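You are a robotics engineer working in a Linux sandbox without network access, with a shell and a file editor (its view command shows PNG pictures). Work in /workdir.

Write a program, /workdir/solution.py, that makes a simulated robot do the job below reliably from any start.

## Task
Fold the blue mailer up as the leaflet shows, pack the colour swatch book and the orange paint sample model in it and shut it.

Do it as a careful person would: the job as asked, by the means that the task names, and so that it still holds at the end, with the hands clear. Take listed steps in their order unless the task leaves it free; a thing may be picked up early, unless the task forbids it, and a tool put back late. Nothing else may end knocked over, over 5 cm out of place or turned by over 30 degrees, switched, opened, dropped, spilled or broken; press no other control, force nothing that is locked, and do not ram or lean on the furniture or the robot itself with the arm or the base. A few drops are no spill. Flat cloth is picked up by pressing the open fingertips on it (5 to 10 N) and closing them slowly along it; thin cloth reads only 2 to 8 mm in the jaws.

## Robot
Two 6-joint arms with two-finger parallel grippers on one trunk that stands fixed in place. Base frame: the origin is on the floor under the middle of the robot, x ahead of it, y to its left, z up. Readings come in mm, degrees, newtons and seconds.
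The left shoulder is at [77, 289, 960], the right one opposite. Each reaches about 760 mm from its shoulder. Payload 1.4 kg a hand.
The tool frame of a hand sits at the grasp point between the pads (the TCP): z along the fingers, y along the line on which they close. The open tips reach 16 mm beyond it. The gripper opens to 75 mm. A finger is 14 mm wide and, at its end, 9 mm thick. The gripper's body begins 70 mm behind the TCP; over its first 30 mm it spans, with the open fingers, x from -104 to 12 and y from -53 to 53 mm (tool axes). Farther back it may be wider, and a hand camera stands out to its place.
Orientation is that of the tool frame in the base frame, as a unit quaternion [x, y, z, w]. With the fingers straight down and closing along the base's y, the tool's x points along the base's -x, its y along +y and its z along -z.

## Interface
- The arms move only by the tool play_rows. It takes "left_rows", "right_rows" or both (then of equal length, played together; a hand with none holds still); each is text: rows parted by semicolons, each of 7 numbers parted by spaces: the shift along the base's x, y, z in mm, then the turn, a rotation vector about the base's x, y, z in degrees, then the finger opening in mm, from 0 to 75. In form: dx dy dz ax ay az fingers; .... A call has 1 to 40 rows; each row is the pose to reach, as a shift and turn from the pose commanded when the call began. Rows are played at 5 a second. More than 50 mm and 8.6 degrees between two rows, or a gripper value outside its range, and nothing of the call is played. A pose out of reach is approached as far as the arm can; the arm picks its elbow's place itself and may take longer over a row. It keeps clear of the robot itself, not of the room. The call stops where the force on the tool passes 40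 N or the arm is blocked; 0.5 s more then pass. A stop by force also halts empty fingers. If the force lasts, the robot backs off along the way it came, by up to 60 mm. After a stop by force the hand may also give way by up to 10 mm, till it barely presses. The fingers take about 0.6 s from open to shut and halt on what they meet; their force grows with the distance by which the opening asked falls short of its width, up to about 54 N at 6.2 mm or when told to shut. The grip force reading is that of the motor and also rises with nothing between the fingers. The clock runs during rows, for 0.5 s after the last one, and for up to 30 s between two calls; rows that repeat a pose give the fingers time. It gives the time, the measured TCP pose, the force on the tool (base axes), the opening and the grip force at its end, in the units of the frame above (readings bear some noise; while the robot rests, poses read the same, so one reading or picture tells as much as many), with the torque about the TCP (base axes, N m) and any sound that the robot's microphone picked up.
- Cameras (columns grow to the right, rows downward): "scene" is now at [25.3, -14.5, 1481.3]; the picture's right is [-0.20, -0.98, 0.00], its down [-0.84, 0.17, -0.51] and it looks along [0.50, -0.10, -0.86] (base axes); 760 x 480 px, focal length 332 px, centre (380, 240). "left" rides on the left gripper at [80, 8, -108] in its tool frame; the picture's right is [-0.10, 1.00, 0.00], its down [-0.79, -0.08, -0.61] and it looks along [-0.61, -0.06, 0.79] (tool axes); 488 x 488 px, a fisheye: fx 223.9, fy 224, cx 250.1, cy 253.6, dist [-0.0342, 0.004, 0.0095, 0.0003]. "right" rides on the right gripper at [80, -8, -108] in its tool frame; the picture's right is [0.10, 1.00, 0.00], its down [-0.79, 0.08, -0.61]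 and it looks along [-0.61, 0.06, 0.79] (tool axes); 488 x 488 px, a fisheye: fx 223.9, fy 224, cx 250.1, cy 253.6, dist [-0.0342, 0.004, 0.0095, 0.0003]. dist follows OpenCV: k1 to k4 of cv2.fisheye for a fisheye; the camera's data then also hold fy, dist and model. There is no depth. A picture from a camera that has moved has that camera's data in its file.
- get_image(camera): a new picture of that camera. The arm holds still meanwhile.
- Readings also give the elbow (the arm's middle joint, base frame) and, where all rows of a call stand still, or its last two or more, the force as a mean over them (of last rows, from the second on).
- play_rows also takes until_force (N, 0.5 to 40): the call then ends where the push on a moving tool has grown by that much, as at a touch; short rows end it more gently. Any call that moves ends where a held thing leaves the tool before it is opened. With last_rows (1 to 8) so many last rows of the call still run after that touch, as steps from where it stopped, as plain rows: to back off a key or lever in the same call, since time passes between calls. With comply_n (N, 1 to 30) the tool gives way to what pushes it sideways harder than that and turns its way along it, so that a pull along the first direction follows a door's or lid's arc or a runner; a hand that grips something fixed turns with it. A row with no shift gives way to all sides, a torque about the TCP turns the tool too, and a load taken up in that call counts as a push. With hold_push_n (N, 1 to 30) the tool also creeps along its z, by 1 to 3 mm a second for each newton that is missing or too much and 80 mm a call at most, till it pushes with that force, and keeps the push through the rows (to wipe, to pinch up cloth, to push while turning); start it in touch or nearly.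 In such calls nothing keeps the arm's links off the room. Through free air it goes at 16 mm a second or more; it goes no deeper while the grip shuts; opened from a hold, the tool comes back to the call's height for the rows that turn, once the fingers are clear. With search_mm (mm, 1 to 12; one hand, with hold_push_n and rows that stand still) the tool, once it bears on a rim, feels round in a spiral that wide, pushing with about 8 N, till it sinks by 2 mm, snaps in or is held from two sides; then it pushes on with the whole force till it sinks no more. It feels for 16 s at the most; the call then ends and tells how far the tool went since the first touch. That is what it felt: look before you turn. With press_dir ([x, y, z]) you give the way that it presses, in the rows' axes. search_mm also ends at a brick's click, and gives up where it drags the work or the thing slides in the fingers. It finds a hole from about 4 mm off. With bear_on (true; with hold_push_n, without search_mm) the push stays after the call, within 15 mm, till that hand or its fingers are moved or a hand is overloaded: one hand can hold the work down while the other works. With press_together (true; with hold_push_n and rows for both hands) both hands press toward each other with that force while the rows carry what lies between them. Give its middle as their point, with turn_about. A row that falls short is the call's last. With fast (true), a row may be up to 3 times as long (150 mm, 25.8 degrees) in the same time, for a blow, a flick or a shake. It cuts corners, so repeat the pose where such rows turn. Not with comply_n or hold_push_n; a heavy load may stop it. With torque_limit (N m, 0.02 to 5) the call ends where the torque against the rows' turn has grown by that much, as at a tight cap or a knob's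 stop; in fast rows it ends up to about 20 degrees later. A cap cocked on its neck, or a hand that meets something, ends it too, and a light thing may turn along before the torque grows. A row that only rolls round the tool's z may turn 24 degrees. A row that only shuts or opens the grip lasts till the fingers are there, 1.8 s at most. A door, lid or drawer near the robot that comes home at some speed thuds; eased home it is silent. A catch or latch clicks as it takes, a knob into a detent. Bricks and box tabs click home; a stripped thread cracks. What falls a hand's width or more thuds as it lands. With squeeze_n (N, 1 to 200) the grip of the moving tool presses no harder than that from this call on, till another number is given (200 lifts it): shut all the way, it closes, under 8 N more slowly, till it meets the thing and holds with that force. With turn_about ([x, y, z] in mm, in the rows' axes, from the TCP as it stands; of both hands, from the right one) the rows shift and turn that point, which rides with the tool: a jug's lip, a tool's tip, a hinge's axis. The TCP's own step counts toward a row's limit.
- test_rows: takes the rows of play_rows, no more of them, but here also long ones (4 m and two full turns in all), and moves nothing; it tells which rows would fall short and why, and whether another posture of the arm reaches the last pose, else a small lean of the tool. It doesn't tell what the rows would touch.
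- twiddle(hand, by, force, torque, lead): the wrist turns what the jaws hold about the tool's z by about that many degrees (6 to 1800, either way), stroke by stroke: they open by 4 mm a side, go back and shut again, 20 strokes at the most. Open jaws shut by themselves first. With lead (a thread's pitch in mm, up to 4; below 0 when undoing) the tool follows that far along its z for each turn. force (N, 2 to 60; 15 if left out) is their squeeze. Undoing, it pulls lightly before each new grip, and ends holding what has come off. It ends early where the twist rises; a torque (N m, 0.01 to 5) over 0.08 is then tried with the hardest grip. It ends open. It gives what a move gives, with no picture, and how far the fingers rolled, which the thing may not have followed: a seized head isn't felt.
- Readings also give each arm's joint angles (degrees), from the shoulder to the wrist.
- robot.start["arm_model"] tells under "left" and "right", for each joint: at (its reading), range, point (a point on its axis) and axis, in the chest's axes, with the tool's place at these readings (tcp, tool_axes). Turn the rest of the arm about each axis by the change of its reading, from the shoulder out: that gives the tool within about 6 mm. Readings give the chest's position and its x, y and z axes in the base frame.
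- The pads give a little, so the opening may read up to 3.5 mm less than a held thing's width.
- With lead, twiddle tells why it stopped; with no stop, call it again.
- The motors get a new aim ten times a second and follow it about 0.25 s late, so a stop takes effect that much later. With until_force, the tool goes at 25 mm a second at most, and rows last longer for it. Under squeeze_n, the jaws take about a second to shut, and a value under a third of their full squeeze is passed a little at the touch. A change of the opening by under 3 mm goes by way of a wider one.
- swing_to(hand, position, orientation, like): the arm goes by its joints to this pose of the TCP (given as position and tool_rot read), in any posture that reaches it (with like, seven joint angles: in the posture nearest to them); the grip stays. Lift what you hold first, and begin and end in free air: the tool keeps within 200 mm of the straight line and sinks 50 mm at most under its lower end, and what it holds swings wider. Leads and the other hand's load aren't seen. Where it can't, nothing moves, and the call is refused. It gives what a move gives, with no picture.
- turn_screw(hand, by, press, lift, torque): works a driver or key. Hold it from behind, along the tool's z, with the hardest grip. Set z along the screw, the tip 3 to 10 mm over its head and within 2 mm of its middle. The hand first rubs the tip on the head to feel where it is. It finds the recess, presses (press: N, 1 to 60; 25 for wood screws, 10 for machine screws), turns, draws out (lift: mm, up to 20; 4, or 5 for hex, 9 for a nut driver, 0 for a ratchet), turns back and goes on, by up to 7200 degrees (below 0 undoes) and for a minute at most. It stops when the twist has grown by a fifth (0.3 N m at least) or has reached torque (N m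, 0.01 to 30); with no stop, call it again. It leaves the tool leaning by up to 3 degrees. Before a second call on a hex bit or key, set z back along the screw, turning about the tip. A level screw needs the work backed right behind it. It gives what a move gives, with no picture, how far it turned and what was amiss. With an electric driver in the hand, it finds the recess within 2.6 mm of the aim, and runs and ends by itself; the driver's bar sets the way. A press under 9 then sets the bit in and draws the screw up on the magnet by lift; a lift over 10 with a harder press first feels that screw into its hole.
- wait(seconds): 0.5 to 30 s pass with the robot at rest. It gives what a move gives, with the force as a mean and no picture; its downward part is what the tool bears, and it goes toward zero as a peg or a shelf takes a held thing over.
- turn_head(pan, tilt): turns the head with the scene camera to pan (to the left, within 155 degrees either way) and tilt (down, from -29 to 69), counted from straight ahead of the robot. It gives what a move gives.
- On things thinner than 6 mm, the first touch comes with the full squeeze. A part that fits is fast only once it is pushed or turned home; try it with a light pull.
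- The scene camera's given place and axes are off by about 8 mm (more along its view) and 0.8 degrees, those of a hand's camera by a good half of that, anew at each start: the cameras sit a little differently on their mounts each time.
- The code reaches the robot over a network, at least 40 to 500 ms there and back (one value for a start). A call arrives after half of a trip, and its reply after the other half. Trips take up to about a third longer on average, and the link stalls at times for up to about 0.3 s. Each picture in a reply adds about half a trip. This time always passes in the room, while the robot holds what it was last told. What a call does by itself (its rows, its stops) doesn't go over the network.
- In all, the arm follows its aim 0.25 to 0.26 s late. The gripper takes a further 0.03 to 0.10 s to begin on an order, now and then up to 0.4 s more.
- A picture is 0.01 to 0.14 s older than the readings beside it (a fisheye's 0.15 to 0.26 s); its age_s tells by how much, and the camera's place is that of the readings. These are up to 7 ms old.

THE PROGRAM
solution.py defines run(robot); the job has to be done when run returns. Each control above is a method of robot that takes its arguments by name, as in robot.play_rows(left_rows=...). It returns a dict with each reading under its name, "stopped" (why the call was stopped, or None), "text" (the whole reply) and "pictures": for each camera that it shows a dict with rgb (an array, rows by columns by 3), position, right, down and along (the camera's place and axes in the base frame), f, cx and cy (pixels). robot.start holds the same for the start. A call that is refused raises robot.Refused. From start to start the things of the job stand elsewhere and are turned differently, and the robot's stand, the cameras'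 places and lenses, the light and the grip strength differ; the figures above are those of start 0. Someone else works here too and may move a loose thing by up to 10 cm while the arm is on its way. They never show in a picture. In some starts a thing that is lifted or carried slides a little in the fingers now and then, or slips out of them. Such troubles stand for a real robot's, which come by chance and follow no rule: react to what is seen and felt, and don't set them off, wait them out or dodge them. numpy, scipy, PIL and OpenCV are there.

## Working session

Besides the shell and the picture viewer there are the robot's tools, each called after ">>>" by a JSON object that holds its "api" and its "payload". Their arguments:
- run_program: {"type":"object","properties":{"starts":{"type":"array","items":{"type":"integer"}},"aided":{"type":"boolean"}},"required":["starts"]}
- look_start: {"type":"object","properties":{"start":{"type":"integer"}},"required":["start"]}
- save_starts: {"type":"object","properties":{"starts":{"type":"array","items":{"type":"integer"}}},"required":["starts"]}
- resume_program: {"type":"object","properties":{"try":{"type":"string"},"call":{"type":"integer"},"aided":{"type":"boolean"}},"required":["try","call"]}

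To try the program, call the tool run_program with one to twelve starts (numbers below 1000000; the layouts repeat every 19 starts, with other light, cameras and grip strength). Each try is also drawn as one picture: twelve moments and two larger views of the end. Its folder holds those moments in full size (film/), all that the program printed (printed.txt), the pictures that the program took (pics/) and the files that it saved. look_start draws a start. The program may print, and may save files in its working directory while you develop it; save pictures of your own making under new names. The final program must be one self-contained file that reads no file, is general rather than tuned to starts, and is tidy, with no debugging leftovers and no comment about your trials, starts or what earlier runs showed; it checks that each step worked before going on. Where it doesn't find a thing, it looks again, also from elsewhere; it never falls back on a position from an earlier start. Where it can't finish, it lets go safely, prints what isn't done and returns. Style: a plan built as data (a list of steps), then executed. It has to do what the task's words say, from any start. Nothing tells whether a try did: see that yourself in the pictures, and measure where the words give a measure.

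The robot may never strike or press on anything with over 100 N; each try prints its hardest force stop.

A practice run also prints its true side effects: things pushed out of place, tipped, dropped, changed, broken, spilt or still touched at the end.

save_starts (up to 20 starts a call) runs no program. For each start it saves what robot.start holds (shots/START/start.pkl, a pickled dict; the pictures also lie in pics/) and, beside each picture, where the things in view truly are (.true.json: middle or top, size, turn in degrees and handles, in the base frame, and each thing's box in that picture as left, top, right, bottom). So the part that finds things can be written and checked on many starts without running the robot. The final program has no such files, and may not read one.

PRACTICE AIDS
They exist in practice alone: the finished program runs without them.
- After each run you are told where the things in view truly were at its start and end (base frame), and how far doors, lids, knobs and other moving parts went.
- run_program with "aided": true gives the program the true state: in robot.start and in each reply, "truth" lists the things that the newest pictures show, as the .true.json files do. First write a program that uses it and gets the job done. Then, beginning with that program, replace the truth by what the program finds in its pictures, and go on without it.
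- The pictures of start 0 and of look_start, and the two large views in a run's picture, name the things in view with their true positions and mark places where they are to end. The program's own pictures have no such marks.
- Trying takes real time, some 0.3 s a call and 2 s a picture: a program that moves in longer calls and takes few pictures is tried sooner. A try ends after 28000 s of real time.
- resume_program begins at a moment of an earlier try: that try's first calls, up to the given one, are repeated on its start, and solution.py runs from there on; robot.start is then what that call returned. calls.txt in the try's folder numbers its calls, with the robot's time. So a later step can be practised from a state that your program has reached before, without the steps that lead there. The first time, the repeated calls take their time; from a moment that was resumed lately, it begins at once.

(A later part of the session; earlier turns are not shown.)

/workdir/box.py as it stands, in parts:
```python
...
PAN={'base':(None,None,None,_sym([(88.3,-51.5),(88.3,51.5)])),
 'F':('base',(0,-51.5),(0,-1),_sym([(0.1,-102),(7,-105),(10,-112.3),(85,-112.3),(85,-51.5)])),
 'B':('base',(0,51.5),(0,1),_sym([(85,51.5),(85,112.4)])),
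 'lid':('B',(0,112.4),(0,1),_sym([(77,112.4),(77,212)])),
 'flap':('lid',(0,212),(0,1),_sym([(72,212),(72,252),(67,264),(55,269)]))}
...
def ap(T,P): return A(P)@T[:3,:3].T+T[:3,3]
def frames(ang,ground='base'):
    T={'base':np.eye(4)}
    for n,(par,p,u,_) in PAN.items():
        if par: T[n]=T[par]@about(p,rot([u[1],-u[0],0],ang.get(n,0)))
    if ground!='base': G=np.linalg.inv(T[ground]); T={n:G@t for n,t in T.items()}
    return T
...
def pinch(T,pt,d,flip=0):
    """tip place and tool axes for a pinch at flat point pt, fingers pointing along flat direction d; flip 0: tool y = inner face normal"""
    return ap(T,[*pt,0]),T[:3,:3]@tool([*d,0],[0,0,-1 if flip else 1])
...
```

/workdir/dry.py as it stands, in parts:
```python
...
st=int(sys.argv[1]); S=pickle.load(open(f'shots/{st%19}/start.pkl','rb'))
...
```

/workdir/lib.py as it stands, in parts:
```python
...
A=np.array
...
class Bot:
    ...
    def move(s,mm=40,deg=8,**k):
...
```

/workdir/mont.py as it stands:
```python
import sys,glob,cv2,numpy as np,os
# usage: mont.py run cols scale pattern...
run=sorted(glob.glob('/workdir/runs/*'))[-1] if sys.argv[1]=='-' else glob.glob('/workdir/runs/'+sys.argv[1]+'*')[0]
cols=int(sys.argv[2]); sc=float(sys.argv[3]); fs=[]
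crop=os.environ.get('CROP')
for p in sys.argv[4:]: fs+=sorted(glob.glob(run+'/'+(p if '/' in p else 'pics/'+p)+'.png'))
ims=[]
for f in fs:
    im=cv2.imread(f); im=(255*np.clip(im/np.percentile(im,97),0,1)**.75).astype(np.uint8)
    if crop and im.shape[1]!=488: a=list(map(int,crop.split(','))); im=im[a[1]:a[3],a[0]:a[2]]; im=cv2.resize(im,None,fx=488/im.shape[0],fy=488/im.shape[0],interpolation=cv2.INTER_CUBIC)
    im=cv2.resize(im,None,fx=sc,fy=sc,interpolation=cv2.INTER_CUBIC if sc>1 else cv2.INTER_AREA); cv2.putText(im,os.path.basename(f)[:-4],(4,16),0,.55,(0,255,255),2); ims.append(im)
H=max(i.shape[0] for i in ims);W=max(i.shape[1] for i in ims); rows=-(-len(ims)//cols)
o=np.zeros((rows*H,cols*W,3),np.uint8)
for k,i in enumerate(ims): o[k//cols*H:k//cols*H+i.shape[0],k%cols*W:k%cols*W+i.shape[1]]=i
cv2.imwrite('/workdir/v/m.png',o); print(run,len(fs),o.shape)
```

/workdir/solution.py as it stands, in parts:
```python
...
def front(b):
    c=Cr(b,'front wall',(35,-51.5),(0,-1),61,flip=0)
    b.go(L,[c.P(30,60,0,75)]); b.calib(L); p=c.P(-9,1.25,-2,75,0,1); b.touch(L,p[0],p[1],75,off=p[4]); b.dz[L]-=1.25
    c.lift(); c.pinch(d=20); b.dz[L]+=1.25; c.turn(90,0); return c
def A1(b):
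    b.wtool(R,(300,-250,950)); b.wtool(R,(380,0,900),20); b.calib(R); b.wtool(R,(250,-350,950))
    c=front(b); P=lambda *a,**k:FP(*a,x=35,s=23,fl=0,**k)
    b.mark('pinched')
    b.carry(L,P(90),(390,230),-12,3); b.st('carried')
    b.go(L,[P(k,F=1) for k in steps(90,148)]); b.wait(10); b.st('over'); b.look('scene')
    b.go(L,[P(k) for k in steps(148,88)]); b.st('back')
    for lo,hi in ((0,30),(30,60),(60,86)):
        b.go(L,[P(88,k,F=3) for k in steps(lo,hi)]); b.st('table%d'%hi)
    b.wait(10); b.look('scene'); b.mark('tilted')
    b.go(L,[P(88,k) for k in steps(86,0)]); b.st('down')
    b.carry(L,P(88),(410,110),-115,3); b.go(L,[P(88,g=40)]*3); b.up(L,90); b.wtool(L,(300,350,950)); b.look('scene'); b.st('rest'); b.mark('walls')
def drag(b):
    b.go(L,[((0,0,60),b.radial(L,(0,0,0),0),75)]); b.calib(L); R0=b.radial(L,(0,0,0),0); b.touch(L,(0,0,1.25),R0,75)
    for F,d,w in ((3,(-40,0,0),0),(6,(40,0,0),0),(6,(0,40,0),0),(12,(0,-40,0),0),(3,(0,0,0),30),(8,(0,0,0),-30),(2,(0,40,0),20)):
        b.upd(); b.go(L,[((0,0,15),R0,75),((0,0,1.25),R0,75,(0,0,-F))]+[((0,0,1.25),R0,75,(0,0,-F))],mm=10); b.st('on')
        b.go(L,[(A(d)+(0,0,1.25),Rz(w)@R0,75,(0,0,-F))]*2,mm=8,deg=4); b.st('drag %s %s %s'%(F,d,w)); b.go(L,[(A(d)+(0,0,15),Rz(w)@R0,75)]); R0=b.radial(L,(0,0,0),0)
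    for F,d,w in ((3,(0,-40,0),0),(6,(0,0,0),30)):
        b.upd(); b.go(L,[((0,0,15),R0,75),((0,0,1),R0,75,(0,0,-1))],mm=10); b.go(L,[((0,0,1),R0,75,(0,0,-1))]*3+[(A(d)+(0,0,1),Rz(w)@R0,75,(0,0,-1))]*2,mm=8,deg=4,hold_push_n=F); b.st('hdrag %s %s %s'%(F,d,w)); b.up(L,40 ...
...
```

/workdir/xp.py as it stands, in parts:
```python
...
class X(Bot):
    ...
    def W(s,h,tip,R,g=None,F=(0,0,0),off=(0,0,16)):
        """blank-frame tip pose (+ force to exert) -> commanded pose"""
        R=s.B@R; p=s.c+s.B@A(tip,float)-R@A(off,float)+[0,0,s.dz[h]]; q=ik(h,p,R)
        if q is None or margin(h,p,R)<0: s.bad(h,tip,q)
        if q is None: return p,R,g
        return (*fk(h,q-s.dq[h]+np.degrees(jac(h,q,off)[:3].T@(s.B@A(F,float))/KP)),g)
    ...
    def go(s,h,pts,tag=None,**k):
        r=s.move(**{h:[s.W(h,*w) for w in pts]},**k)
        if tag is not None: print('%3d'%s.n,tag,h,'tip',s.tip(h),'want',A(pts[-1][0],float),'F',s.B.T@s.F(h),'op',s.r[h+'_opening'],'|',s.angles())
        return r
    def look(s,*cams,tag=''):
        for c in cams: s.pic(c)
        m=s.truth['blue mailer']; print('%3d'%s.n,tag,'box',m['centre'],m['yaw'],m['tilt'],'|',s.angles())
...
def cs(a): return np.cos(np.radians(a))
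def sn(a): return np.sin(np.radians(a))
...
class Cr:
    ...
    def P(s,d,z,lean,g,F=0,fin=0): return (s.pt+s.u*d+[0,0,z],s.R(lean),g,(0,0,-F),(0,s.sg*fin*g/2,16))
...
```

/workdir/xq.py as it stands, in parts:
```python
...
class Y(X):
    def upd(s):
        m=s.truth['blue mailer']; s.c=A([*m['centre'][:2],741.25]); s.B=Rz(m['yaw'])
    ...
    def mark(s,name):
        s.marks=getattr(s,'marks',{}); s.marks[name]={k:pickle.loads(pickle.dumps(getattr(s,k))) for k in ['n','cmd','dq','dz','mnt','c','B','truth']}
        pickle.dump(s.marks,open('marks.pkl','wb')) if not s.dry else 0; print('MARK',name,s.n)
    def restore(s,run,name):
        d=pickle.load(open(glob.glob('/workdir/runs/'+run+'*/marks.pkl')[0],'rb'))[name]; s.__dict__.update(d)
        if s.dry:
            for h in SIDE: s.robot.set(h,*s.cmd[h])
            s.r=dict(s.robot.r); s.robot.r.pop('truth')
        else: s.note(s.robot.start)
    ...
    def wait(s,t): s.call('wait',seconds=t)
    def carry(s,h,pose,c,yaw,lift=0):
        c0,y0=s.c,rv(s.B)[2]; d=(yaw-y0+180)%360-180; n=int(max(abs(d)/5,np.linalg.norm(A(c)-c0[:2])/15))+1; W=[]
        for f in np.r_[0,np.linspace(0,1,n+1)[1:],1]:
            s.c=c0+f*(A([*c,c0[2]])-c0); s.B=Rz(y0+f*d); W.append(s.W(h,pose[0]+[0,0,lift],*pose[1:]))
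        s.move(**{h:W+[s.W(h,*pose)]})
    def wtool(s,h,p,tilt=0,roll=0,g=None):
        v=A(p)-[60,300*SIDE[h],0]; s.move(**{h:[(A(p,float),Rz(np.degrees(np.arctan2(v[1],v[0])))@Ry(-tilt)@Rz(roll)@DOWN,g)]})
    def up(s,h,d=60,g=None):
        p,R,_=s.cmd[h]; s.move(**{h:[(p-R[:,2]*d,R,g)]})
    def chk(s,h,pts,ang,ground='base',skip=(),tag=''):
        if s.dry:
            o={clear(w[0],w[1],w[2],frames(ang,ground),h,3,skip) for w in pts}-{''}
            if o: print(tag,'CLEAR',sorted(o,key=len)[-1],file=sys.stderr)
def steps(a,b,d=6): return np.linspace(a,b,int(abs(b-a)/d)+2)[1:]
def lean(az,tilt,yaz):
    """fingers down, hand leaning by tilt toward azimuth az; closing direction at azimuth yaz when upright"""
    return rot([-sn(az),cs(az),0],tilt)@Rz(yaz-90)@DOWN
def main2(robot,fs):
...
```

```bash
cd /workdir; python3 - <<'E'
s=open('solution.py').read()
a=s.index("    b.carry(L,P(90),(390"); z=s.index("def drag")
s=s[:a]+'''    b.carry(L,P(90),(410,220),18,3); b.st('carried'); b.mark('carried')
    b.go(L,[P(90,k) for k in steps(0,74)]); b.st('table74'); b.look('scene')
    b.go(L,[P(90,74,F=6)]*2); b.st('press')
    for lo,hi in ((74,95),(95,120),(120,149)):
        b.go(L,[P(164-k,k,F=6) for k in steps(lo,hi,4)]); b.st('table%d'%hi)
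    b.wait(10); b.look('scene'); b.mark('tilted')
    b.go(L,[P(164-k,k,F=2) for k in steps(149,100,4)]+[P(64,k) for k in steps(100,0)]); b.st('down')
    b.go(L,[P(64,g=40)]*4); b.look('scene'); b.st('REST'); b.go(L,[P(64,g=0)]*4); b.mark('back')
    for lo,hi in ((64,105),(105,125),(125,145)):
        b.go(L,[P(k,F=2) for k in steps(lo,hi)]); b.st('over%d'%hi)
    b.wait(10); b.look('scene')
    b.go(L,[P(k) for k in steps(145,88)]); b.st('back')
    b.carry(L,P(88),(410,110),-115,3); b.go(L,[P(88,g=40)]*3); b.up(L,90); b.wtool(L,(300,350,950)); b.look('scene'); b.st('rest'); b.mark('walls')
'''+s[z:]
s=s.replace("((3,(-40,0,0),0),(6,(40,0,0),0),(6,(0,40,0),0),(12,(0,-40,0),0)","((3,(0,-40,0),0),(6,(-40,0,0),0),(6,(0,-40,0),0),(12,(-40,0,0),0)")
open('solution.py','w').write(s)
E
python3 dry.py 5; python3 dry.py 4
```

```text
call 12 -2 left [379.4 169.4 733.8] [ 25.8  74.6  54.7  89.8  82.3 -84.5]
call 16 -2 left [379.4 169.4 733.8] [ 25.8  74.7  54.7  89.8  82.3 -84.5]
call 20 -2 left [379.4 169.4 733.8] [ 25.8  74.7  54.7  89.8  82.3 -84.5]
call 21 1 left [287.8 200.8 753.1] [ 46.7  39.4 174.3 -74.4 111.2 -67.2]
call 30 2 left [384.6 404.3 771.3] [-39.6  73.6  68.   86.2  29.7 -56.5]
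call 33 -1 left [388.2 397.4 795.4] [-39.1  71.4  69.2  89.5  27.3 -54.9]
call 34 1 left [464.5 165.6 770.1] [ 22.1  77.2  33.   87.2 109.6  43.1]
call 36 1 left [464.5 165.6 770.1] [ 22.1  77.2  33.   87.2 109.6  43.1]
BAD 47 calls 96 s
dry ok 31 calls 53 s
```

```bash
cd /workdir; sed -i 's/margin(h,p,R)<0: s.bad/margin(h,p,R)<-2: s.bad/' xp.py; sed -i 's/c.lift(); c.pinch/c.lift(to=40); c.pinch/; s/(410,220),18/(385,215),22/; s/(410,110),-115/(385,120),-115/' solution.py; python3 dry.py 5
```

```text
call 21 1 left [287.8 200.8 753.1] [ 46.7  39.4 174.3 -74.3 111.2 -67.2]
BAD 47 calls 95 s
```

>>> {"api": "run_program", "payload": {"starts": [5,4], "aided": true}}

```text
start 5: the program ran to its end; ended at 103 s after 39 calls; force stops 0; side effects: none; picture: runs/017_start5/film.png
truly, at the start (base frame, mm): blue mailer middle [428.0, 197.0, 741.0], turned -106.0 degrees; colour swatch book middle [508.0, -290.0, 752.0], turned -148.0 degrees; blue mailer inside top [432.0, 196.0, 743.0], turned -106.0 degrees; orange paint sample model middle [466.0, -227.0, 753.0], turned -143.0 degrees; blue mailer front wall middle [350.0, 219.0, 741.0], turned to 0.0 degrees (shut 90.0, open 0.0); blue mailer right front ear middle [321.0, 116.0, 741.0], turned to -0.0 degrees (shut 90.0, open 0.0); blue mailer right outer wall middle [395.0, 82.0, 741.0], turned to -0.0 degrees (shut 90.0, open 0.0); blue mailer left front ear middle [380.0, 322.0, 741.0], turned to -0.0 degrees (shut 90.0, open 0.0); blue mailer right wall top middle [386.0, 50.0, 741.0], turned to -0.0 degrees (shut 90.0, open 0.0); blue mailer back wall middle [507.0, 174.0, 741.0], turned to -0.0 degrees (shut 90.0, open 0.0); blue mailer left outer wall middle [461.0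, 311.0, 741.0], turned to -0.0 degrees (shut 90.0, open 0.0); blue mailer right inner wall middle [377.0, 18.0, 741.0], turned to -0.0 degrees (shut 90.0, open 0.0); blue mailer right back ear middle [476.0, 71.0, 741.0], turned to 0.0 degrees (shut 90.0, open 0.0); blue mailer left wall top middle [470.0, 344.0, 741.0], turned to -0.0 degrees (shut 90.0, open 0.0); blue mailer left back ear middle [535.0, 278.0, 741.0], turned to 0.0 degrees (shut 90.0, open 0.0); blue mailer left inner wall middle [480.0, 375.0, 741.0], turned to -0.0 degrees (shut 90.0, open 0.0)
truly, at the end (base frame, mm): blue mailer middle [420.0, 106.0, 742.0], turned -118.0 degrees; colour swatch book middle [508.0, -290.0, 752.0], turned -148.0 degrees; blue mailer inside top [424.0, 104.0, 743.0], turned -118.0 degrees; orange paint sample model middle [466.0, -227.0, 753.0], turned -143.0 degrees; blue mailer left front ear middle [415.0, 231.0, 768.0], turned to -4.9 degrees (shut 90.0, open 0.0); blue mailer front wall middle [365.0, 136.0, 770.0], turned to 68.9 degrees (shut 90.0, open 0.0); blue mailer left wall top middle [493.0, 241.0, 742.0], turned to -0.1 degrees (shut 90.0, open 0.0); blue mailer left inner wall middle [508.0, 270.0, 742.0], turned to -0.3 degrees (shut 90.0, open 0.0); blue mailer left outer wall middle [477.0, 211.0, 742.0], turned to 0.1 degrees (shut 90.0, open 0.0); white sample tray middle [488.0, -260.0, 745.0], turned -146.0 degrees; blue mailer right front ear middle [313.0, 42.0, 768.0], turned to -4.9 degrees (shut 90.0, open 0.0); blue mailer right inner wall middle [332.0, -57.0, 742.0], turned to -0.0 degrees (shut 90.0, open 0.0); blue mailer left back ear middle [542.0, 163.0, 742.0], turned to 0.1 degrees (shut 90.0, open 0.0); blue mailer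 right wall top middle [348.0, -28.0, 742.0], turned to -0.0 degrees (shut 90.0, open 0.0); blue mailer back wall middle [493.0, 67.0, 742.0], turned to -0.7 degrees (shut 90.0, open 0.0); blue mailer right outer wall middle [364.0, 2.0, 742.0], turned to 0.2 degrees (shut 90.0, open 0.0)
truly, parts that move: blue mailer front wall turns from 90 (shut) to 0 (open) degrees: 0 at the start, 0 to 144.1 on the way, 68.9 at the end; blue mailer right front ear turns from 90 (shut) to 0 (open) degrees: -0 at the start, -16.6 to -0 on the way, -4.9 at the end; blue mailer right outer wall turns from 90 (shut) to 0 (open) degrees: -0 at the start, -0 to 1.4 on the way, 0.2 at the end; blue mailer left front ear turns from 90 (shut) to 0 (open) degrees: -0 at the start, -16.6 to -0 on the way, -4.9 at the end; blue mailer right wall top turns from 90 (shut) to 0 (open) degrees: -0 at the start, -0.1 to -0 on the way, -0 at the end; blue mailer back wall turns from 90 (shut) to 0 (open) degrees: -0 at the start, -1.2 to 13.5 on the way, -0.7 at the end; blue mailer left outer wall turns from 90 (shut) to 0 (open) degrees: -0 at the start, -0 to 0.5 on the way, 0.1 at the end; blue mailer right inner wall turns from 90 (shut) to 0 (open) degrees: -0 at the start, -0 to -0 on the way, -0 at the end

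start 4: the program ran to its end; ended at 51 s after 31 calls; force stops 0; side effects: none; picture: runs/017_start4/film.png
truly, at the start (base frame, mm): blue mailer middle [452.0, 178.0, 741.0], turned -66.0 degrees; colour swatch book middle [567.0, -295.0, 752.0], turned -179.0 degrees; blue mailer inside top [456.0, 180.0, 743.0], turned -66.0 degrees; orange paint sample model middle [562.0, -219.0, 753.0], turned -174.0 degrees; blue mailer front wall middle [377.0, 145.0, 741.0], turned to 0.0 degrees (shut 90.0, open 0.0); blue mailer left front ear middle [335.0, 243.0, 741.0], turned to -0.0 degrees (shut 90.0, open 0.0); blue mailer right front ear middle [422.0, 47.0, 741.0], turned to -0.0 degrees (shut 90.0, open 0.0); blue mailer left outer wall middle [404.0, 287.0, 741.0], turned to -0.0 degrees (shut 90.0, open 0.0); blue mailer left wall top middle [390.0, 318.0, 741.0], turned to -0.0 degrees (shut 90.0, open 0.0); blue mailer right outer wall middle [501.0, 69.0, 741.0], turned to -0.0 degrees (shut 90.0, open 0.0); blue mailer back wall middle [527.0, 211.0, 741.0], turned to -0.0 degrees (shut 90.0, open 0.0); blue mailer left inner wall middle [376.0, 348.0, 741.0], turned to -0.0 degrees (shut 90.0, open 0.0); blue mailer left back ear middle [482.0, 309.0, 741.0], turned to 0.0 degrees (shut 90.0, open 0.0); blue mailer right wall top middle [514.0, 38.0, 741.0], turned to -0.0 degrees (shut 90.0, open 0.0); blue mailer right back ear middle [569.0, 113.0, 741.0], turned to 0.0 degrees (shut 90.0, open 0.0); blue mailer right inner wall middle [528.0, 8.0, 741.0], turned to -0.0 degrees (shut 90.0, open 0.0)
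truly, at the end (base frame, mm): blue mailer middle [413.0, 190.0, 741.0], turned -68.0 degrees; colour swatch book middle [567.0, -295.0, 752.0], turned -179.0 degrees; blue mailer inside top [416.0, 192.0, 743.0], turned -68.0 degrees; orange paint sample model middle [562.0, -219.0, 753.0], turned -174.0 degrees; blue mailer back wall middle [489.0, 222.0, 741.0], turned to 0.0 degrees (shut 90.0, open 0.0); blue mailer front wall middle [337.0, 159.0, 742.0], turned to 0.1 degrees (shut 90.0, open 0.0); blue mailer left outer wall middle [367.0, 300.0, 742.0], turned to 0.0 degrees (shut 90.0, open 0.0); blue mailer right outer wall middle [458.0, 80.0, 742.0], turned to 0.0 degrees (shut 90.0, open 0.0); blue mailer left back ear middle [446.0, 320.0, 742.0], turned to 0.0 degrees (shut 90.0, open 0.0); blue mailer left front ear middle [297.0, 259.0, 742.0], turned to 0.0 degrees (shut 90.0, open 0.0); blue mailer right back ear middle [528.0, 122.0, 742.0], turned to 0.0 degrees (shut 90.0, open 0.0); blue mailer right front ear middle [379.0, 60.0, 742.0], turned to 0.0 degrees (shut 90.0, open 0.0); blue mailer left wall top middle [354.0, 332.0, 742.0], turned to 0.0 degrees (shut 90.0, open 0.0); blue mailer right wall top middle [471.0, 49.0, 742.0], turned to 0.0 degrees (shut 90.0, open 0.0); blue mailer lid middle [563.0, 252.0, 742.0], turned to 0.0 degrees (shut 90.0, open 0.0); blue mailer left inner wall middle [342.0, 362.0, 742.0], turned to 0.0 degrees (shut 90.0, open 0.0)
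truly, parts that move: blue mailer front wall turns from 90 (shut) to 0 (open) degrees: 0 at the start, 0 to 0.1 on the way, 0.1 at the end; blue mailer left front ear turns from 90 (shut) to 0 (open) degrees: -0 at the start, -0 to -0 on the way, 0 at the end; blue mailer right front ear turns from 90 (shut) to 0 (open) degrees: -0 at the start, -0 to -0 on the way, 0 at the end; blue mailer left outer wall turns from 90 (shut) to 0 (open) degrees: -0 at the start, -0 to 0.1 on the way, 0 at the end; blue mailer left wall top turns from 90 (shut) to 0 (open) degrees: -0 at the start, -0 to -0 on the way, 0 at the end; blue mailer right outer wall turns from 90 (shut) to 0 (open) degrees: -0 at the start, -0 to -0 on the way, 0 at the end; blue mailer back wall turns from 90 (shut) to 0 (open) degrees: -0 at the start, -0 to 0.1 on the way, 0 at the end; blue mailer left inner wall turns from 90 (shut) to 0 (open) degrees: -0 at the start, -0 to -0 on the way, 0 at the end
```

```bash
cd /workdir; ./lg 2 3; CROP=60,120,460,420 python3 mont.py 017_start5 3 1 '*scene'
```

```text
/workdir/runs/017_start4
 4 touch left 1.4 [0.5 0.2 1.2] F [-2.4 -4.3 3.2] q [17. 54.2 77. 49.5 89.6 -1. ]
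5 on l tip 1 0 2 F 2 1 3 op 75 box 0 0 -0 y0 t0 | 
6 drag 3 (0, -40, 0) 0 l tip 3 -31 2 F 1 1 3 op 75 box 0 -14 1 y-1 t0 | 
8 on l tip -1 -2 1 F -0 -2 5 op 75 box 0 0 -0 y0 t0 | 
9 drag 6 (-40, 0, 0) 0 l tip -27 6 1 F 4 1 5 op 75 box -19 5 -0 y-1 t0 | 
11 on l tip -2 0 1 F -1 -4 5 op 75 box -1 0 -0 y0 t0 | 
12 drag 6 (0, -40, 0) 0 l tip 5 -23 1 F 0 3 5 op 75 box 3 -13 -0 y1 t0 | 
14 on l tip -2 -2 0 F 1 0 11 op 75 box 0 0 -0 y0 t0 | 
15 drag 12 (-40, 0, 0) 0 l tip -16 6 2 F 4 1 10 op 75 box -9 5 -0 y-1 t0 | 
17 on l tip -0 1 1 F -1 1 2 op 75 box 0 0 -0 y0 t0 | 
18 drag 3 (0, 0, 0) 30 l tip 2 7 1 F 1 1 2 op 75 box -0 -1 -0 y1 t0 | 
20 on l tip -2 -1 0 F -0 -1 6 op 75 box 0 0 -0 y0 t0 | 
21 drag 8 (0, 0, 0) -30 l tip -16 -9 1 F -1 -2 6 op 75 box 0 0 -0 y-1 t0 | 
23 on l tip 0 1 1 F -0 -0 2 op 75 box 0 0 -0 y0 t0 | 
24 drag 2 (0, 40, 0) 20 l tip -0 35 2 F -1 -1 2 op 75 box -3 6 1 y0 t0 | 
27 hdrag 3 (0, -40, 0) 0 l tip 6 -25 1 F -0 3 5 op 75 box 3 -15 -0 y0 t0 | 
30 hdrag 6 (0, 0, 0) 30 l tip 5 15 1 F 2 2 7 op 75 box 1 -0 -0 y0 t0 | 
/workdir/runs/017_start5
mount left [-4.1 2. 6.2 -0.2 -0. -0.2] 65 0.26
calib left 137 0.30 [1.5 1.3 0.6] [ 0.5 0.7 -0.8 0.8 1.5 -0.3]
 8 touch left -0.6 [ 35.8 -46.4 1.2] F [-0.2 -0.6 2.9] q [ 30.1 27.1 127.7 23. 88.5 -75.2]
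11 lift l tip 37 -74 22 F -2 -10 23 op 57 box 1 0 -0 y0 t0 | F=46 
12 released l tip 34 -82 28 F -0 2 -1 op 75 box -0 4 -0 y1 t0 | F=19 
 extra ["row 8 (row 8: the arm would meet the robot's body; short by 5.0 mm and 4.0 degrees)"]
14 pinch l tip 34 -62 26 F 0 -4 6 op 3 box -1 36 -0 y1 t0 | F=31 
15 turn90 l tip 35 -22 49 F -0 -3 10 op 2 box 2 45 -0 y0 t0 | F=76 
MARK pinched 15
16 carried l tip 37 -61 49 F -1 -1 12 op 2 box 7 -10 -0 y-3 t0 | F=91 
MARK carried 16
17 table74 l tip 33 47 105 F -3 -2 1 op 2 box 1 40 68 y-1 t27 | F=135 B=9 lid=7 
 18 box [371.0, 253.0, 809.0] 21.0 27 | BW=9 FW=135 L=7
19 press l tip 33 54 81 F 0 -0 1 op 2 box 2 52 44 y-2 t21 | F=135 B=9 lid=7 
20 table95 l tip 31 91 85 F -2 -2 0 op 2 box 2 89 46 y-3 t22 | F=136 B=9 lid=7 
21 table120 l tip 32 132 73 F -3 -3 2 op 2 box 5 129 35 y-3 t21 | F=138 B=10 lid=8 rfe=-3 lfe=-3 
22 table149 l tip 32 165 49 F -2 -2 6 op 2 box 3 162 17 y-2 t16 | F=142 B=14 rfe=-10 lfe=-10 
 24 box [327.0, 366.0, 757.0] 20.0 15 | BW=13 FW=143 LFE=-13 L=2 RFE=-13
MARK tilted 24
25 down l tip 37 -61 45 F -3 2 7 op 2 box 7 11 1 y0 t0 | F=64 
 27 box [387.0, 228.0, 742.0] 22.0 0 | FW=68 LFE=-1 LWT=-1 L=2 RFE=-1 ROW=1
27 REST l tip 37 -61 47 F 1 -1 0 op 40 box 7 11 1 y0 t0 | F=68 
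MARK back 28
29 over105 l tip 39 -33 48 F -1 5 16 op 2 box 7 10 1 y0 t0 | F=102 
30 over125 l tip 40 -43 37 F 1 1 5 op 2 box 7 -25 -0 y0 t0 | F=128 
31 over145 l tip 41 -35 29 F -1 1 8 op 2 box 8 -26 1 y0 t0 | F=141 rfe=-6 lfe=-6 
 33 box [402.0, 194.0, 741.0] 22.0 0 | FW=144 LFE=-17 LWT=-1 RFE=-17
34 back l tip 41 -72 49 F -3 1 8 op 2 box 8 -28 -0 y0 t0 | F=96 rfe=-5 lfe=-5 
 39 box [420.0, 106.0, 742.0] -118.0 0 | BW=-1 FW=69 LFE=-5 RBE=1 RFE=-5
39 rest l tip -178 -178 194 F 2 -2 -1 op 40 box -2 38 1 y-2 t0 | F=69 rfe=-5 lfe=-5 
MARK walls 39
11:58
/workdir/runs/017_start5 6 (976, 1953, 3)
```

View /workdir/v/m.png

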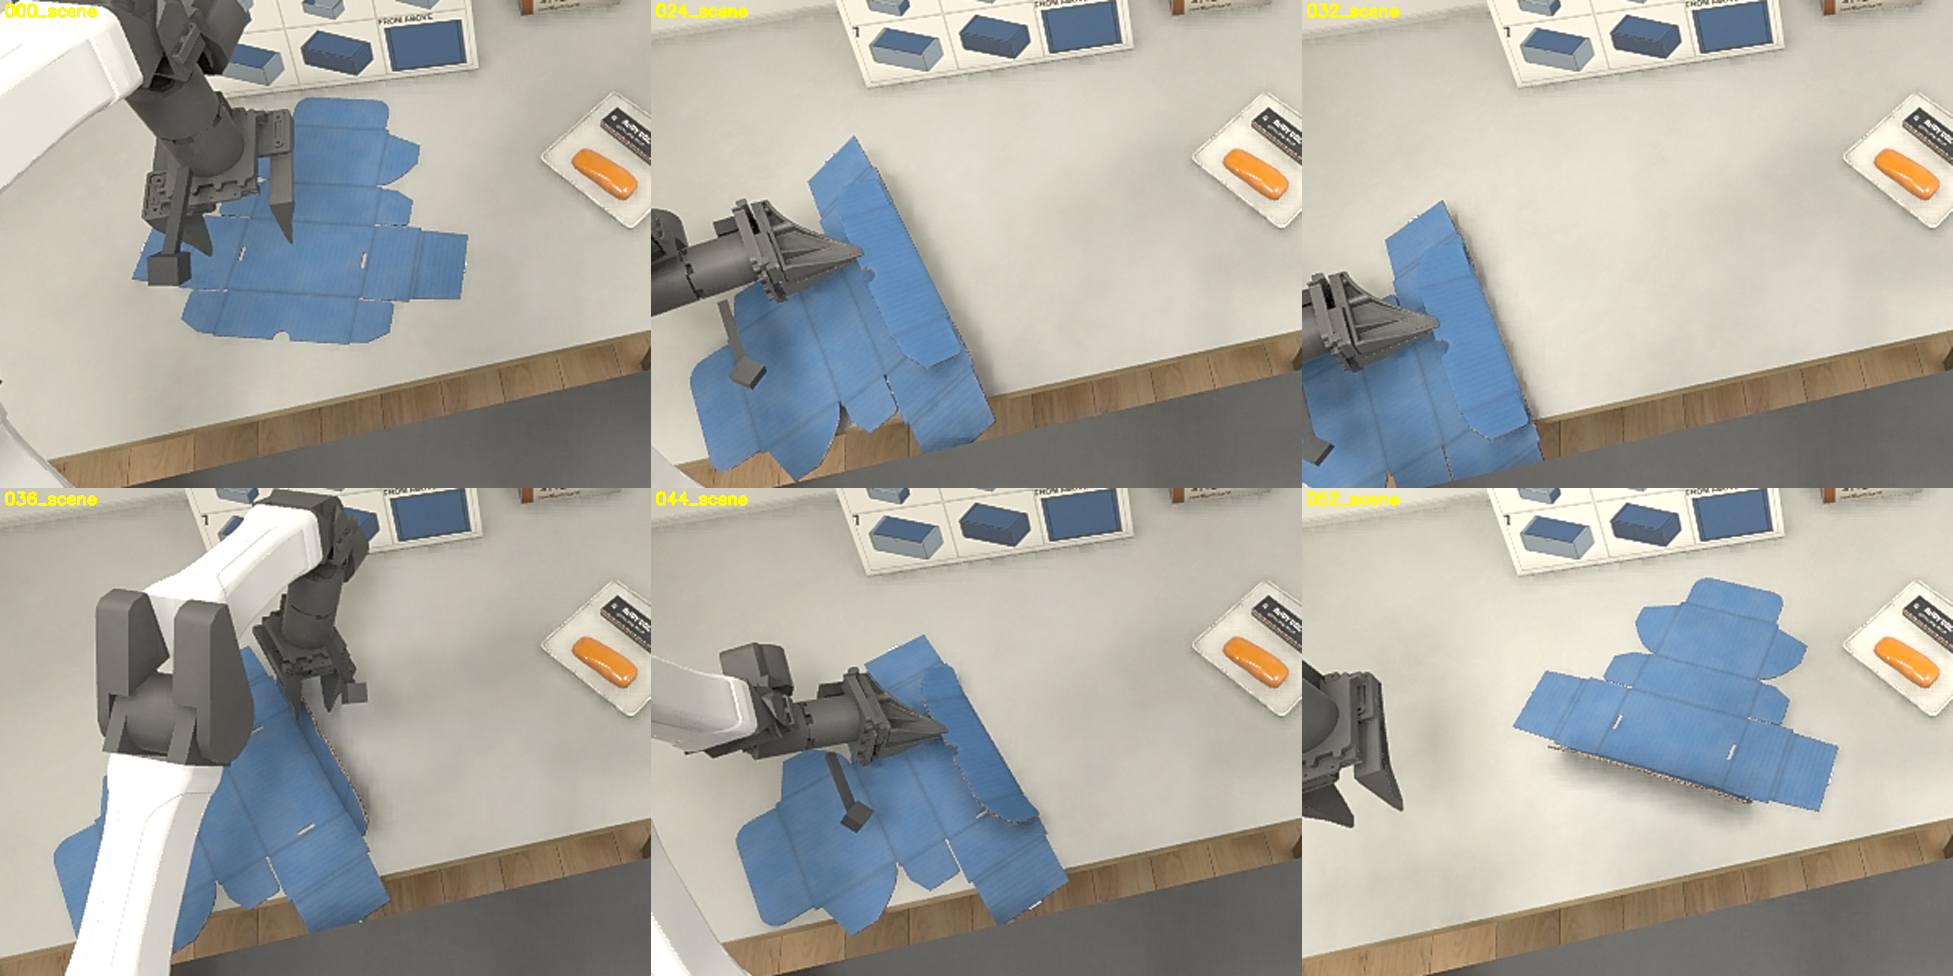

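```bash
cd /workdir
cat > solution.py <<'E'
import sys; sys.path.insert(0,'/workdir')
from xq import *
def FP(f,g=0,F=0,x=0,psi=0,fl=0,s=20,dz=0,back=0):
    t,R=pinch(frames({'F':f})['F'],(x,-51.5-s),(-sn(psi),cs(psi)),fl); return (t+[0,0,dz]-R[:,2]*back,R,g,(0,0,-F))
RH=lambda f,**k:FP(f,x=50,psi=35,fl=1,s=25,**k)
def ear(b,h,name,to,ang,hold=10):
    sx=-1 if name[0]=='l' else 1; sy=-1 if name[1]=='f' else 1; Rt=lean(90-90*sx,25,-90*sx)
    def P(e,up=0):
        T=frames({**ang,name:e})[name]; return (ap(T,[sx*118,sy*(51.5+26),-8])+[0,0,up],Rt,0)
    b.chk(h,[P(e) for e in range(0,to,20)],{**ang,name:0},skip=[name],tag='ear')
    b.go(h,[P(-25,110),P(-25,40),P(-20)]); b.st('at ear',h)
    for lo,hi in ((-20,60),(60,to)): b.go(h,[P(e) for e in steps(lo,hi,10)]); b.st('ear%d'%hi,h)
    b.wait(hold); b.go(h,[P(e) for e in steps(to,40,15)]+[P(40,90)]); b.st('ear rest',h)
def side_up(b,h,sx,yaz,hold=None):
    def P(a,r,w,tilt,g=0): return (A([sx*(88.3+r*cs(a)+w*sn(a)),0,r*sn(a)-w*cs(a)]),lean(90-90*sx,tilt,yaz),g)
    return P
def A2(b):
    b.restore('017_start5','walls'); b.look('scene'); b.upd(); f=b.a()['F']
    b.go(R,[RH(f,g=40,back=130,dz=30),RH(f,g=40,back=60),RH(f,g=30),RH(f,g=0),RH(f,g=0),RH(f,g=0)]); b.st('Rpinch',R)
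    b.go(R,[RH(k,F=2) for k in steps(f,90)]); b.st('R90',R); b.upd(); b.mark('held')
    ear(b,L,'lfe',135,{'F':90}); b.look('scene'); b.mark('ear')
    b.go(R,[RH(90,dz=28)]); b.st('lifted',R)
    S=lambda x,z,t,g=0:(A([x,0,z]),lean(180,t,180),g)
    b.go(L,[S(-235,90,50),S(-228,8,50),S(-203,7,50)]); b.st('under'); b.look('scene')
    b.go(L,[S(-195,45,50)]); b.st('up'); b.go(R,[RH(90,F=3)]); b.st('down',R)
    Q=lambda a,t:S(-88.3-105*cs(a)-5*sn(a),105*sn(a)-5*cs(a),t)
    for lo,hi in ((25,60),(60,90)): b.go(L,[Q(a,np.interp(a,[30,90],[50,20])) for a in steps(lo,hi,8)]); b.st('side%d'%hi)
    b.look('scene'); b.mark('up'); roll(b)
def roll(b):
    def O(a,r=42,t=0,g=None):
        x=-85+r*sn(a)-2*cs(a); z=61+r*cs(a)+2*sn(a); g=max(0,x+91) if g is None else g
        return (A([x,0,z]),lean(180,t,180),g,Z,(0,-g/2,16))
    for lo,hi in ((0,45),(45,90),(90,125),(125,155),(155,175)):
        b.go(L,[O(a,t=np.interp(a,[0,90],[20,0]),g=0 if a<40 else None) for a in steps(lo,hi,10)]); b.st('roll%d'%hi)
        if hi in (90,175): b.look('scene',L)
    b.go(L,[(A([-85,0,19]),lean(180,0,180),g) for g in (8,0,0,0)]); b.st('squeeze'); b.mark('sq')
    b.go(L,[(A([-85,0,z]),lean(180,0,180),40) for z in (19,19,19,100)]); b.st('let go')
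    b.go(R,[RH(90,g=40)]*4); b.st('R open',R); b.look('scene',L); b.mark('one')
def run(robot): main2(robot,A2)
E
python3 dry.py 5; python3 -c "
from xq import *
print(lean(180,0,180).round(1), lean(180,25,90).round(1))"
```

```text
[[-0. -1.  0.]
 [-1.  0.  0.]
 [ 0.  0. -1.]] [[-0.9  0.   0.4]
 [-0.   1.  -0. ]
 [-0.4 -0.  -0.9]]Traceback (most recent call last):
  File "/workdir/dry.py", line 34, in <module>
    with contextlib.redirect_stdout(io.StringIO()): solution.run(f)
                                                    ~~~~~~~~~~~~^^^
  File "/workdir/solution.py", line 39, in run
    def run(robot): main2(robot,A2)
                    ~~~~~^^^^^^^^^^
  File "/workdir/xq.py", line 45, in main2
    if b.dry: return f(b)
                     ~^^^
  File "/workdir/solution.py", line 24, in A2
    b.go(L,[S(-235,90,50),S(-228,8,50),S(-203,7,50)]); b.st('under'); b.look('scene')
                                                       ~~~~^^^^^^^^^
  File "/workdir/xq.py", line 22, in st
    print(s.n,tag,h[0],'tip',f(s.tip(h,off)),'F',f(s.B.T@s.F(h)),'op %.0f'%s.r[h+'_opening'],'box',f(s.B.T@(A(m['centre'])-s.c)),'y%d t%d'%(y,m['tilt']),'|',' '.join('%s=%.0f'%(k,v) for k,v in s.a().items() if abs(v)>2),s.r.get('sound',''))
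                               ~~~~~^^^^^^^
  File "/workdir/xp.py", line 30, in tip
    p,R=fk(h,ik(h,s.pos(h),s.R(h))+s.dq[h]); return s.B.T@(p+R@A(off,float)-s.c-[0,0,s.dz[h]])
             ~~~~~~~~~~~~~~~~~~~~~^~~~~~~~
TypeError: unsupported operand type(s) for +: 'NoneType' and 'float'
```

```bash
cd /workdir; sed -i "s/b.upd(); b.mark('held')/b.upd(); b.carry(R,RH(90,F=2),(375,70),-95,3); b.st('carried',R); b.upd(); b.mark('held')/" solution.py
python3 - <<'E'
s=open('/workdir/xq.py').read()
s=s.replace("        s.move(**{h:W+[s.W(h,*pose)]})","        s.move(**{h:W+[s.W(h,*pose)]})\n        if s.dry: s.truth['blue mailer']=dict(s.truth['blue mailer'],centre=s.c,yaw=yaw)")
s=s.replace("s.W(h,pose[0]+[0,0,lift],*pose[1:])","s.W(h,pose[0]+[0,0,lift],*pose[1:3])")
open('/workdir/xq.py','w').write(s)
s=open('/workdir/xp.py').read()
s=s.replace("        p,R=fk(h,ik(h,s.pos(h),s.R(h))+s.dq[h])","        if ik(h,s.pos(h),s.R(h)) is None: return np.zeros(3)\n        p,R=fk(h,ik(h,s.pos(h),s.R(h))+s.dq[h])")
open('/workdir/xp.py','w').write(s)
E
python3 dry.py 5
```

```text
dry ok 32 calls 43 s
```

>>> {"api": "resume_program", "payload": {"try": "017_start5", "call": 39, "aided": true}}

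```text
start 5: the program ran to its end; ended at 111 s after 11 calls; force stops 0; side effects: none; picture: runs/018_start5/film.png
truly, at the start (base frame, mm): blue mailer middle [428.0, 197.0, 741.0], turned -106.0 degrees; colour swatch book middle [508.0, -290.0, 752.0], turned -148.0 degrees; blue mailer inside top [432.0, 196.0, 743.0], turned -106.0 degrees; orange paint sample model middle [466.0, -227.0, 753.0], turned -143.0 degrees; blue mailer front wall middle [350.0, 219.0, 741.0], turned to 0.0 degrees (shut 90.0, open 0.0); blue mailer right front ear middle [321.0, 116.0, 741.0], turned to -0.0 degrees (shut 90.0, open 0.0); blue mailer right outer wall middle [395.0, 82.0, 741.0], turned to -0.0 degrees (shut 90.0, open 0.0); blue mailer left front ear middle [380.0, 322.0, 741.0], turned to -0.0 degrees (shut 90.0, open 0.0); blue mailer right wall top middle [386.0, 50.0, 741.0], turned to -0.0 degrees (shut 90.0, open 0.0); blue mailer back wall middle [507.0, 174.0, 741.0], turned to -0.0 degrees (shut 90.0, open 0.0); blue mailer left outer wall middle [461.0, 311.0, 741.0], turned to -0.0 degrees (shut 90.0, open 0.0); blue mailer right inner wall middle [377.0, 18.0, 741.0], turned to -0.0 degrees (shut 90.0, open 0.0); blue mailer right back ear middle [476.0, 71.0, 741.0], turned to 0.0 degrees (shut 90.0, open 0.0); blue mailer left wall top middle [470.0, 344.0, 741.0], turned to -0.0 degrees (shut 90.0, open 0.0); blue mailer left back ear middle [535.0, 278.0, 741.0], turned to 0.0 degrees (shut 90.0, open 0.0); blue mailer left inner wall middle [480.0, 375.0, 741.0], turned to -0.0 degrees (shut 90.0, open 0.0)
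truly, at the end (base frame, mm): blue mailer middle [433.0, 196.0, 742.0], turned -105.0 degrees; colour swatch book middle [508.0, -290.0, 752.0], turned -148.0 degrees; blue mailer inside top [437.0, 195.0, 743.0], turned -105.0 degrees; orange paint sample model middle [466.0, -227.0, 753.0], turned -143.0 degrees; blue mailer right front ear middle [328.0, 113.0, 751.0], turned to 0.2 degrees (shut 90.0, open 0.0); blue mailer front wall middle [356.0, 217.0, 751.0], turned to 17.9 degrees (shut 90.0, open 0.0); blue mailer right outer wall middle [402.0, 81.0, 742.0], turned to 0.1 degrees (shut 90.0, open 0.0); blue mailer right wall top middle [393.0, 49.0, 742.0], turned to -0.0 degrees (shut 90.0, open 0.0); blue mailer left front ear middle [385.0, 321.0, 750.0], turned to 0.0 degrees (shut 90.0, open 0.0); blue mailer left outer wall middle [464.0, 311.0, 742.0], turned to 0.2 degrees (shut 90.0, open 0.0); blue mailer left wall top middle [473.0, 344.0, 742.0], turned to -0.0 degrees (shut 90.0, open 0.0); blue mailer left inner wall middle [482.0, 375.0, 742.0], turned to -0.0 degrees (shut 90.0, open 0.0); blue mailer right back ear middle [482.0, 71.0, 742.0], turned to 0.0 degrees (shut 90.0, open 0.0); blue mailer right inner wall middle [384.0, 17.0, 742.0], turned to -0.0 degrees (shut 90.0, open 0.0); blue mailer back wall middle [512.0, 175.0, 742.0], turned to -0.0 degrees (shut 90.0, open 0.0); blue mailer left back ear middle [539.0, 279.0, 742.0], turned to 0.0 degrees (shut 90.0, open 0.0)
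truly, parts that move: blue mailer front wall turns from 90 (shut) to 0 (open) degrees: 0 at the start, 0 to 46.2 on the way, 17.9 at the end; blue mailer right front ear turns from 90 (shut) to 0 (open) degrees: -0 at the start, -0 to 0.2 on the way, 0.2 at the end; blue mailer right outer wall turns from 90 (shut) to 0 (open) degrees: -0 at the start, -0 to 0.2 on the way, 0.1 at the end; blue mailer left front ear turns from 90 (shut) to 0 (open) degrees: -0 at the start, -0 to -0 on the way, 0 at the end; blue mailer right wall top turns from 90 (shut) to 0 (open) degrees: -0 at the start, -0 to -0 on the way, -0 at the end; blue mailer back wall turns from 90 (shut) to 0 (open) degrees: -0 at the start, -0 to -0 on the way, -0 at the end; blue mailer left outer wall turns from 90 (shut) to 0 (open) degrees: -0 at the start, -0 to 0.2 on the way, 0.2 at the end; blue mailer right inner wall turns from 90 (shut) to 0 (open) degrees: -0 at the start, -0 to -0 on the way, -0 at the end
```

```bash
cd /workdir; ./lg 1; cat runs/018_start5/printed.txt | head; tail -14 runs/018_start5/calls.txt; sed -n 10,16p runs/017_start5/calls.txt
```

```text
/workdir/runs/018_start5
 40 box [433.0, 196.0, 742.0] -105.0 0 | FW=18 RBE=1
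 extra ["row 11 (row 11: the arm would meet the robot's body; short by 10.0 mm and 3.0 degrees)"]
41 Rpinch r tip 297 -114 117 F 1 -1 -1 op 52 box 0 0 1 y0 t0 | F=18 
 extra ["row 1 (row 1: the arm would meet the robot's body; short by 32.0 mm and 6.0 degrees)"]
42 R90 r tip 292 -114 115 F 1 1 0 op 0 box 0 0 1 y0 t0 | F=18 
43 carried r tip 50 -54 21 F 1 -1 1 op 0 box -131 47 1 y-10 t0 | F=18 
MARK held 43
 extra ['row 7 (row 7: joint 4 at its end (1 is at the shoulder); short by 2.0 mm and 3.0 degrees)']
44 at ear l tip -160 -106 221 F 1 -2 -2 op 21 box 0 0 1 y0 t0 | F=18 
45 ear60 l tip -109 -26 27 F 0 -2 1 op 0 box 0 0 1 y0 t0 | F=18 
46 ear135 l tip -68 -23 23 F -0 2 -1 op 0 box 0 0 1 y0 t0 | F=18 
48 ear rest l tip -114 -37 112 F -0 2 -2 op 0 box 0 0 1 y0 t0 | F=18 
 49 box [433.0, 196.0, 742.0] -105.0 0 | FW=18
MARK ear 49
50 lifted r tip 47 -49 56 F 5 -1 0 op 0 box 0 0 1 y0 t0 | F=18 
Traceback (most recent call last):
 File "/workdir/xq.py", line 48, in main2
 try: f(b)
 ~^^^
 File "solution.py", line 24, in A2
 b.go(L,[S(-235,90,50),S(-228,8,50),S(-203,7,50)]); b.st('under'); b.look('scene')
 ~~~~^^^^^^^^^^^^^^^^^^^^^^^^^^^^^^^^^^^^^^^^^^^^^
 File "/workdir/xp.py", line 33, in go
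 r=s.move(**{h:[s.W(h,*w) for w in pts]},**k)
 ~~~^^^^^^
 File "/workdir/xp.py", line 21, in W
 if q is None or margin(h,p,R)<-2: s.bad(h,tip,q)
 ~~~~~^^^^^^^^^
 File "/workdir/xp.py", line 40, in bad
 if getattr(s.robot,'dry',False) is not True: s.save(); raise SystemExit('reach %s'%(a,))
 ^^^^^^^^^^^^^^^^^^^^^^^^^^^^^^^^^
SystemExit: reach ('left', array([-235, 0, 90]), None)
12:04
37 73.0 s play_rows
38 76.9 s play_rows
39 77.0 s get_image
40 77.3 s get_image
41 80.8 s play_rows
42 82.3 s play_rows
43 86.8 s play_rows
44 88.9 s play_rows
45 93.1 s play_rows
46 95.4 s play_rows
47 106.0 s wait
48 108.8 s play_rows
49 108.9 s get_image
50 110.5 s play_rows
10 18.2 s play_rows
11 20.7 s play_rows
12 23.4 s play_rows
13 25.8 s play_rows
14 27.7 s play_rows
15 30.3 s play_rows
16 37.0 s play_rows
```

```bash
cd /workdir; paste runs/017_start5/calls.txt runs/018_start5/calls.txt | awk '{printf "%s:%s/%s ",$1,$2,$6}' | cut -c1-700; echo; python3 - <<'E'
import pickle
l=pickle.load(open('/workdir/runs/017_start5/log.pkl','rb'))
print(l[12][2]['text'][-420:])
E
```

```text
1:2.1/2.1 2:4.1/4.1 3:4.3/4.3 4:7.4/7.4 5:10.8/10.8 6:11.0/10.9 7:12.8/12.6 8:14.4/14.2 9:15.5/15.3 10:18.2/17.9 11:20.7/20.4 12:23.4/21.7 13:25.8/23.0 14:27.7/24.4 15:30.3/25.9 16:37.0/27.1 17:40.3/29.6 18:40.5/29.7 19:41.7/30.9 20:43.6/32.4 21:45.7/33.5 22:48.0/34.5 23:58.6/45.2 24:58.8/45.3 25:65.8/49.6 26:68.0/51.2 27:68.1/51.4 28:69.9/53.2 29:72.0/55.1 30:73.5/56.0 31:75.0/56.8 32:85.7/67.5 33:85.8/67.5 34:88.6/69.5 35:95.6/70.8 36:97.1/72.2 37:98.4/73.0 38:102.2/76.9 39:102.4/77.0 40:77.3/ 41:80.8/ 42:82.3/ 43:86.8/ 44:88.9/ 45:93.1/ 46:95.4/ 47:106.0/ 48:108.8/ 49:108.9/ 50:110.5/ 

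28, 0.992, 0.0, -0.001]
right_force: [-0.2, 0.3, -0.3]
right_torque: [-0.02, 0.01, 0.0]
right_opening: 75.1
right_finger_force: 0.0
right_joint angles: [-14.7, -6.2, 0.0, 117.4, 68.9, 90.0, 0.0]
right_elbow: [53.0, -297.3, 1223.1]
left joints allow a turn about the tool's z of: [0.0, -60.0]
chest position: [-0.1, 0.2, 960.1]
chest axes: [[1.0, 0.0, 0.0], [0.0, 1.0, 0.0], [0.0, 0.0, 1.0]]
head pan, tilt: [-12.1, 59.2]
```

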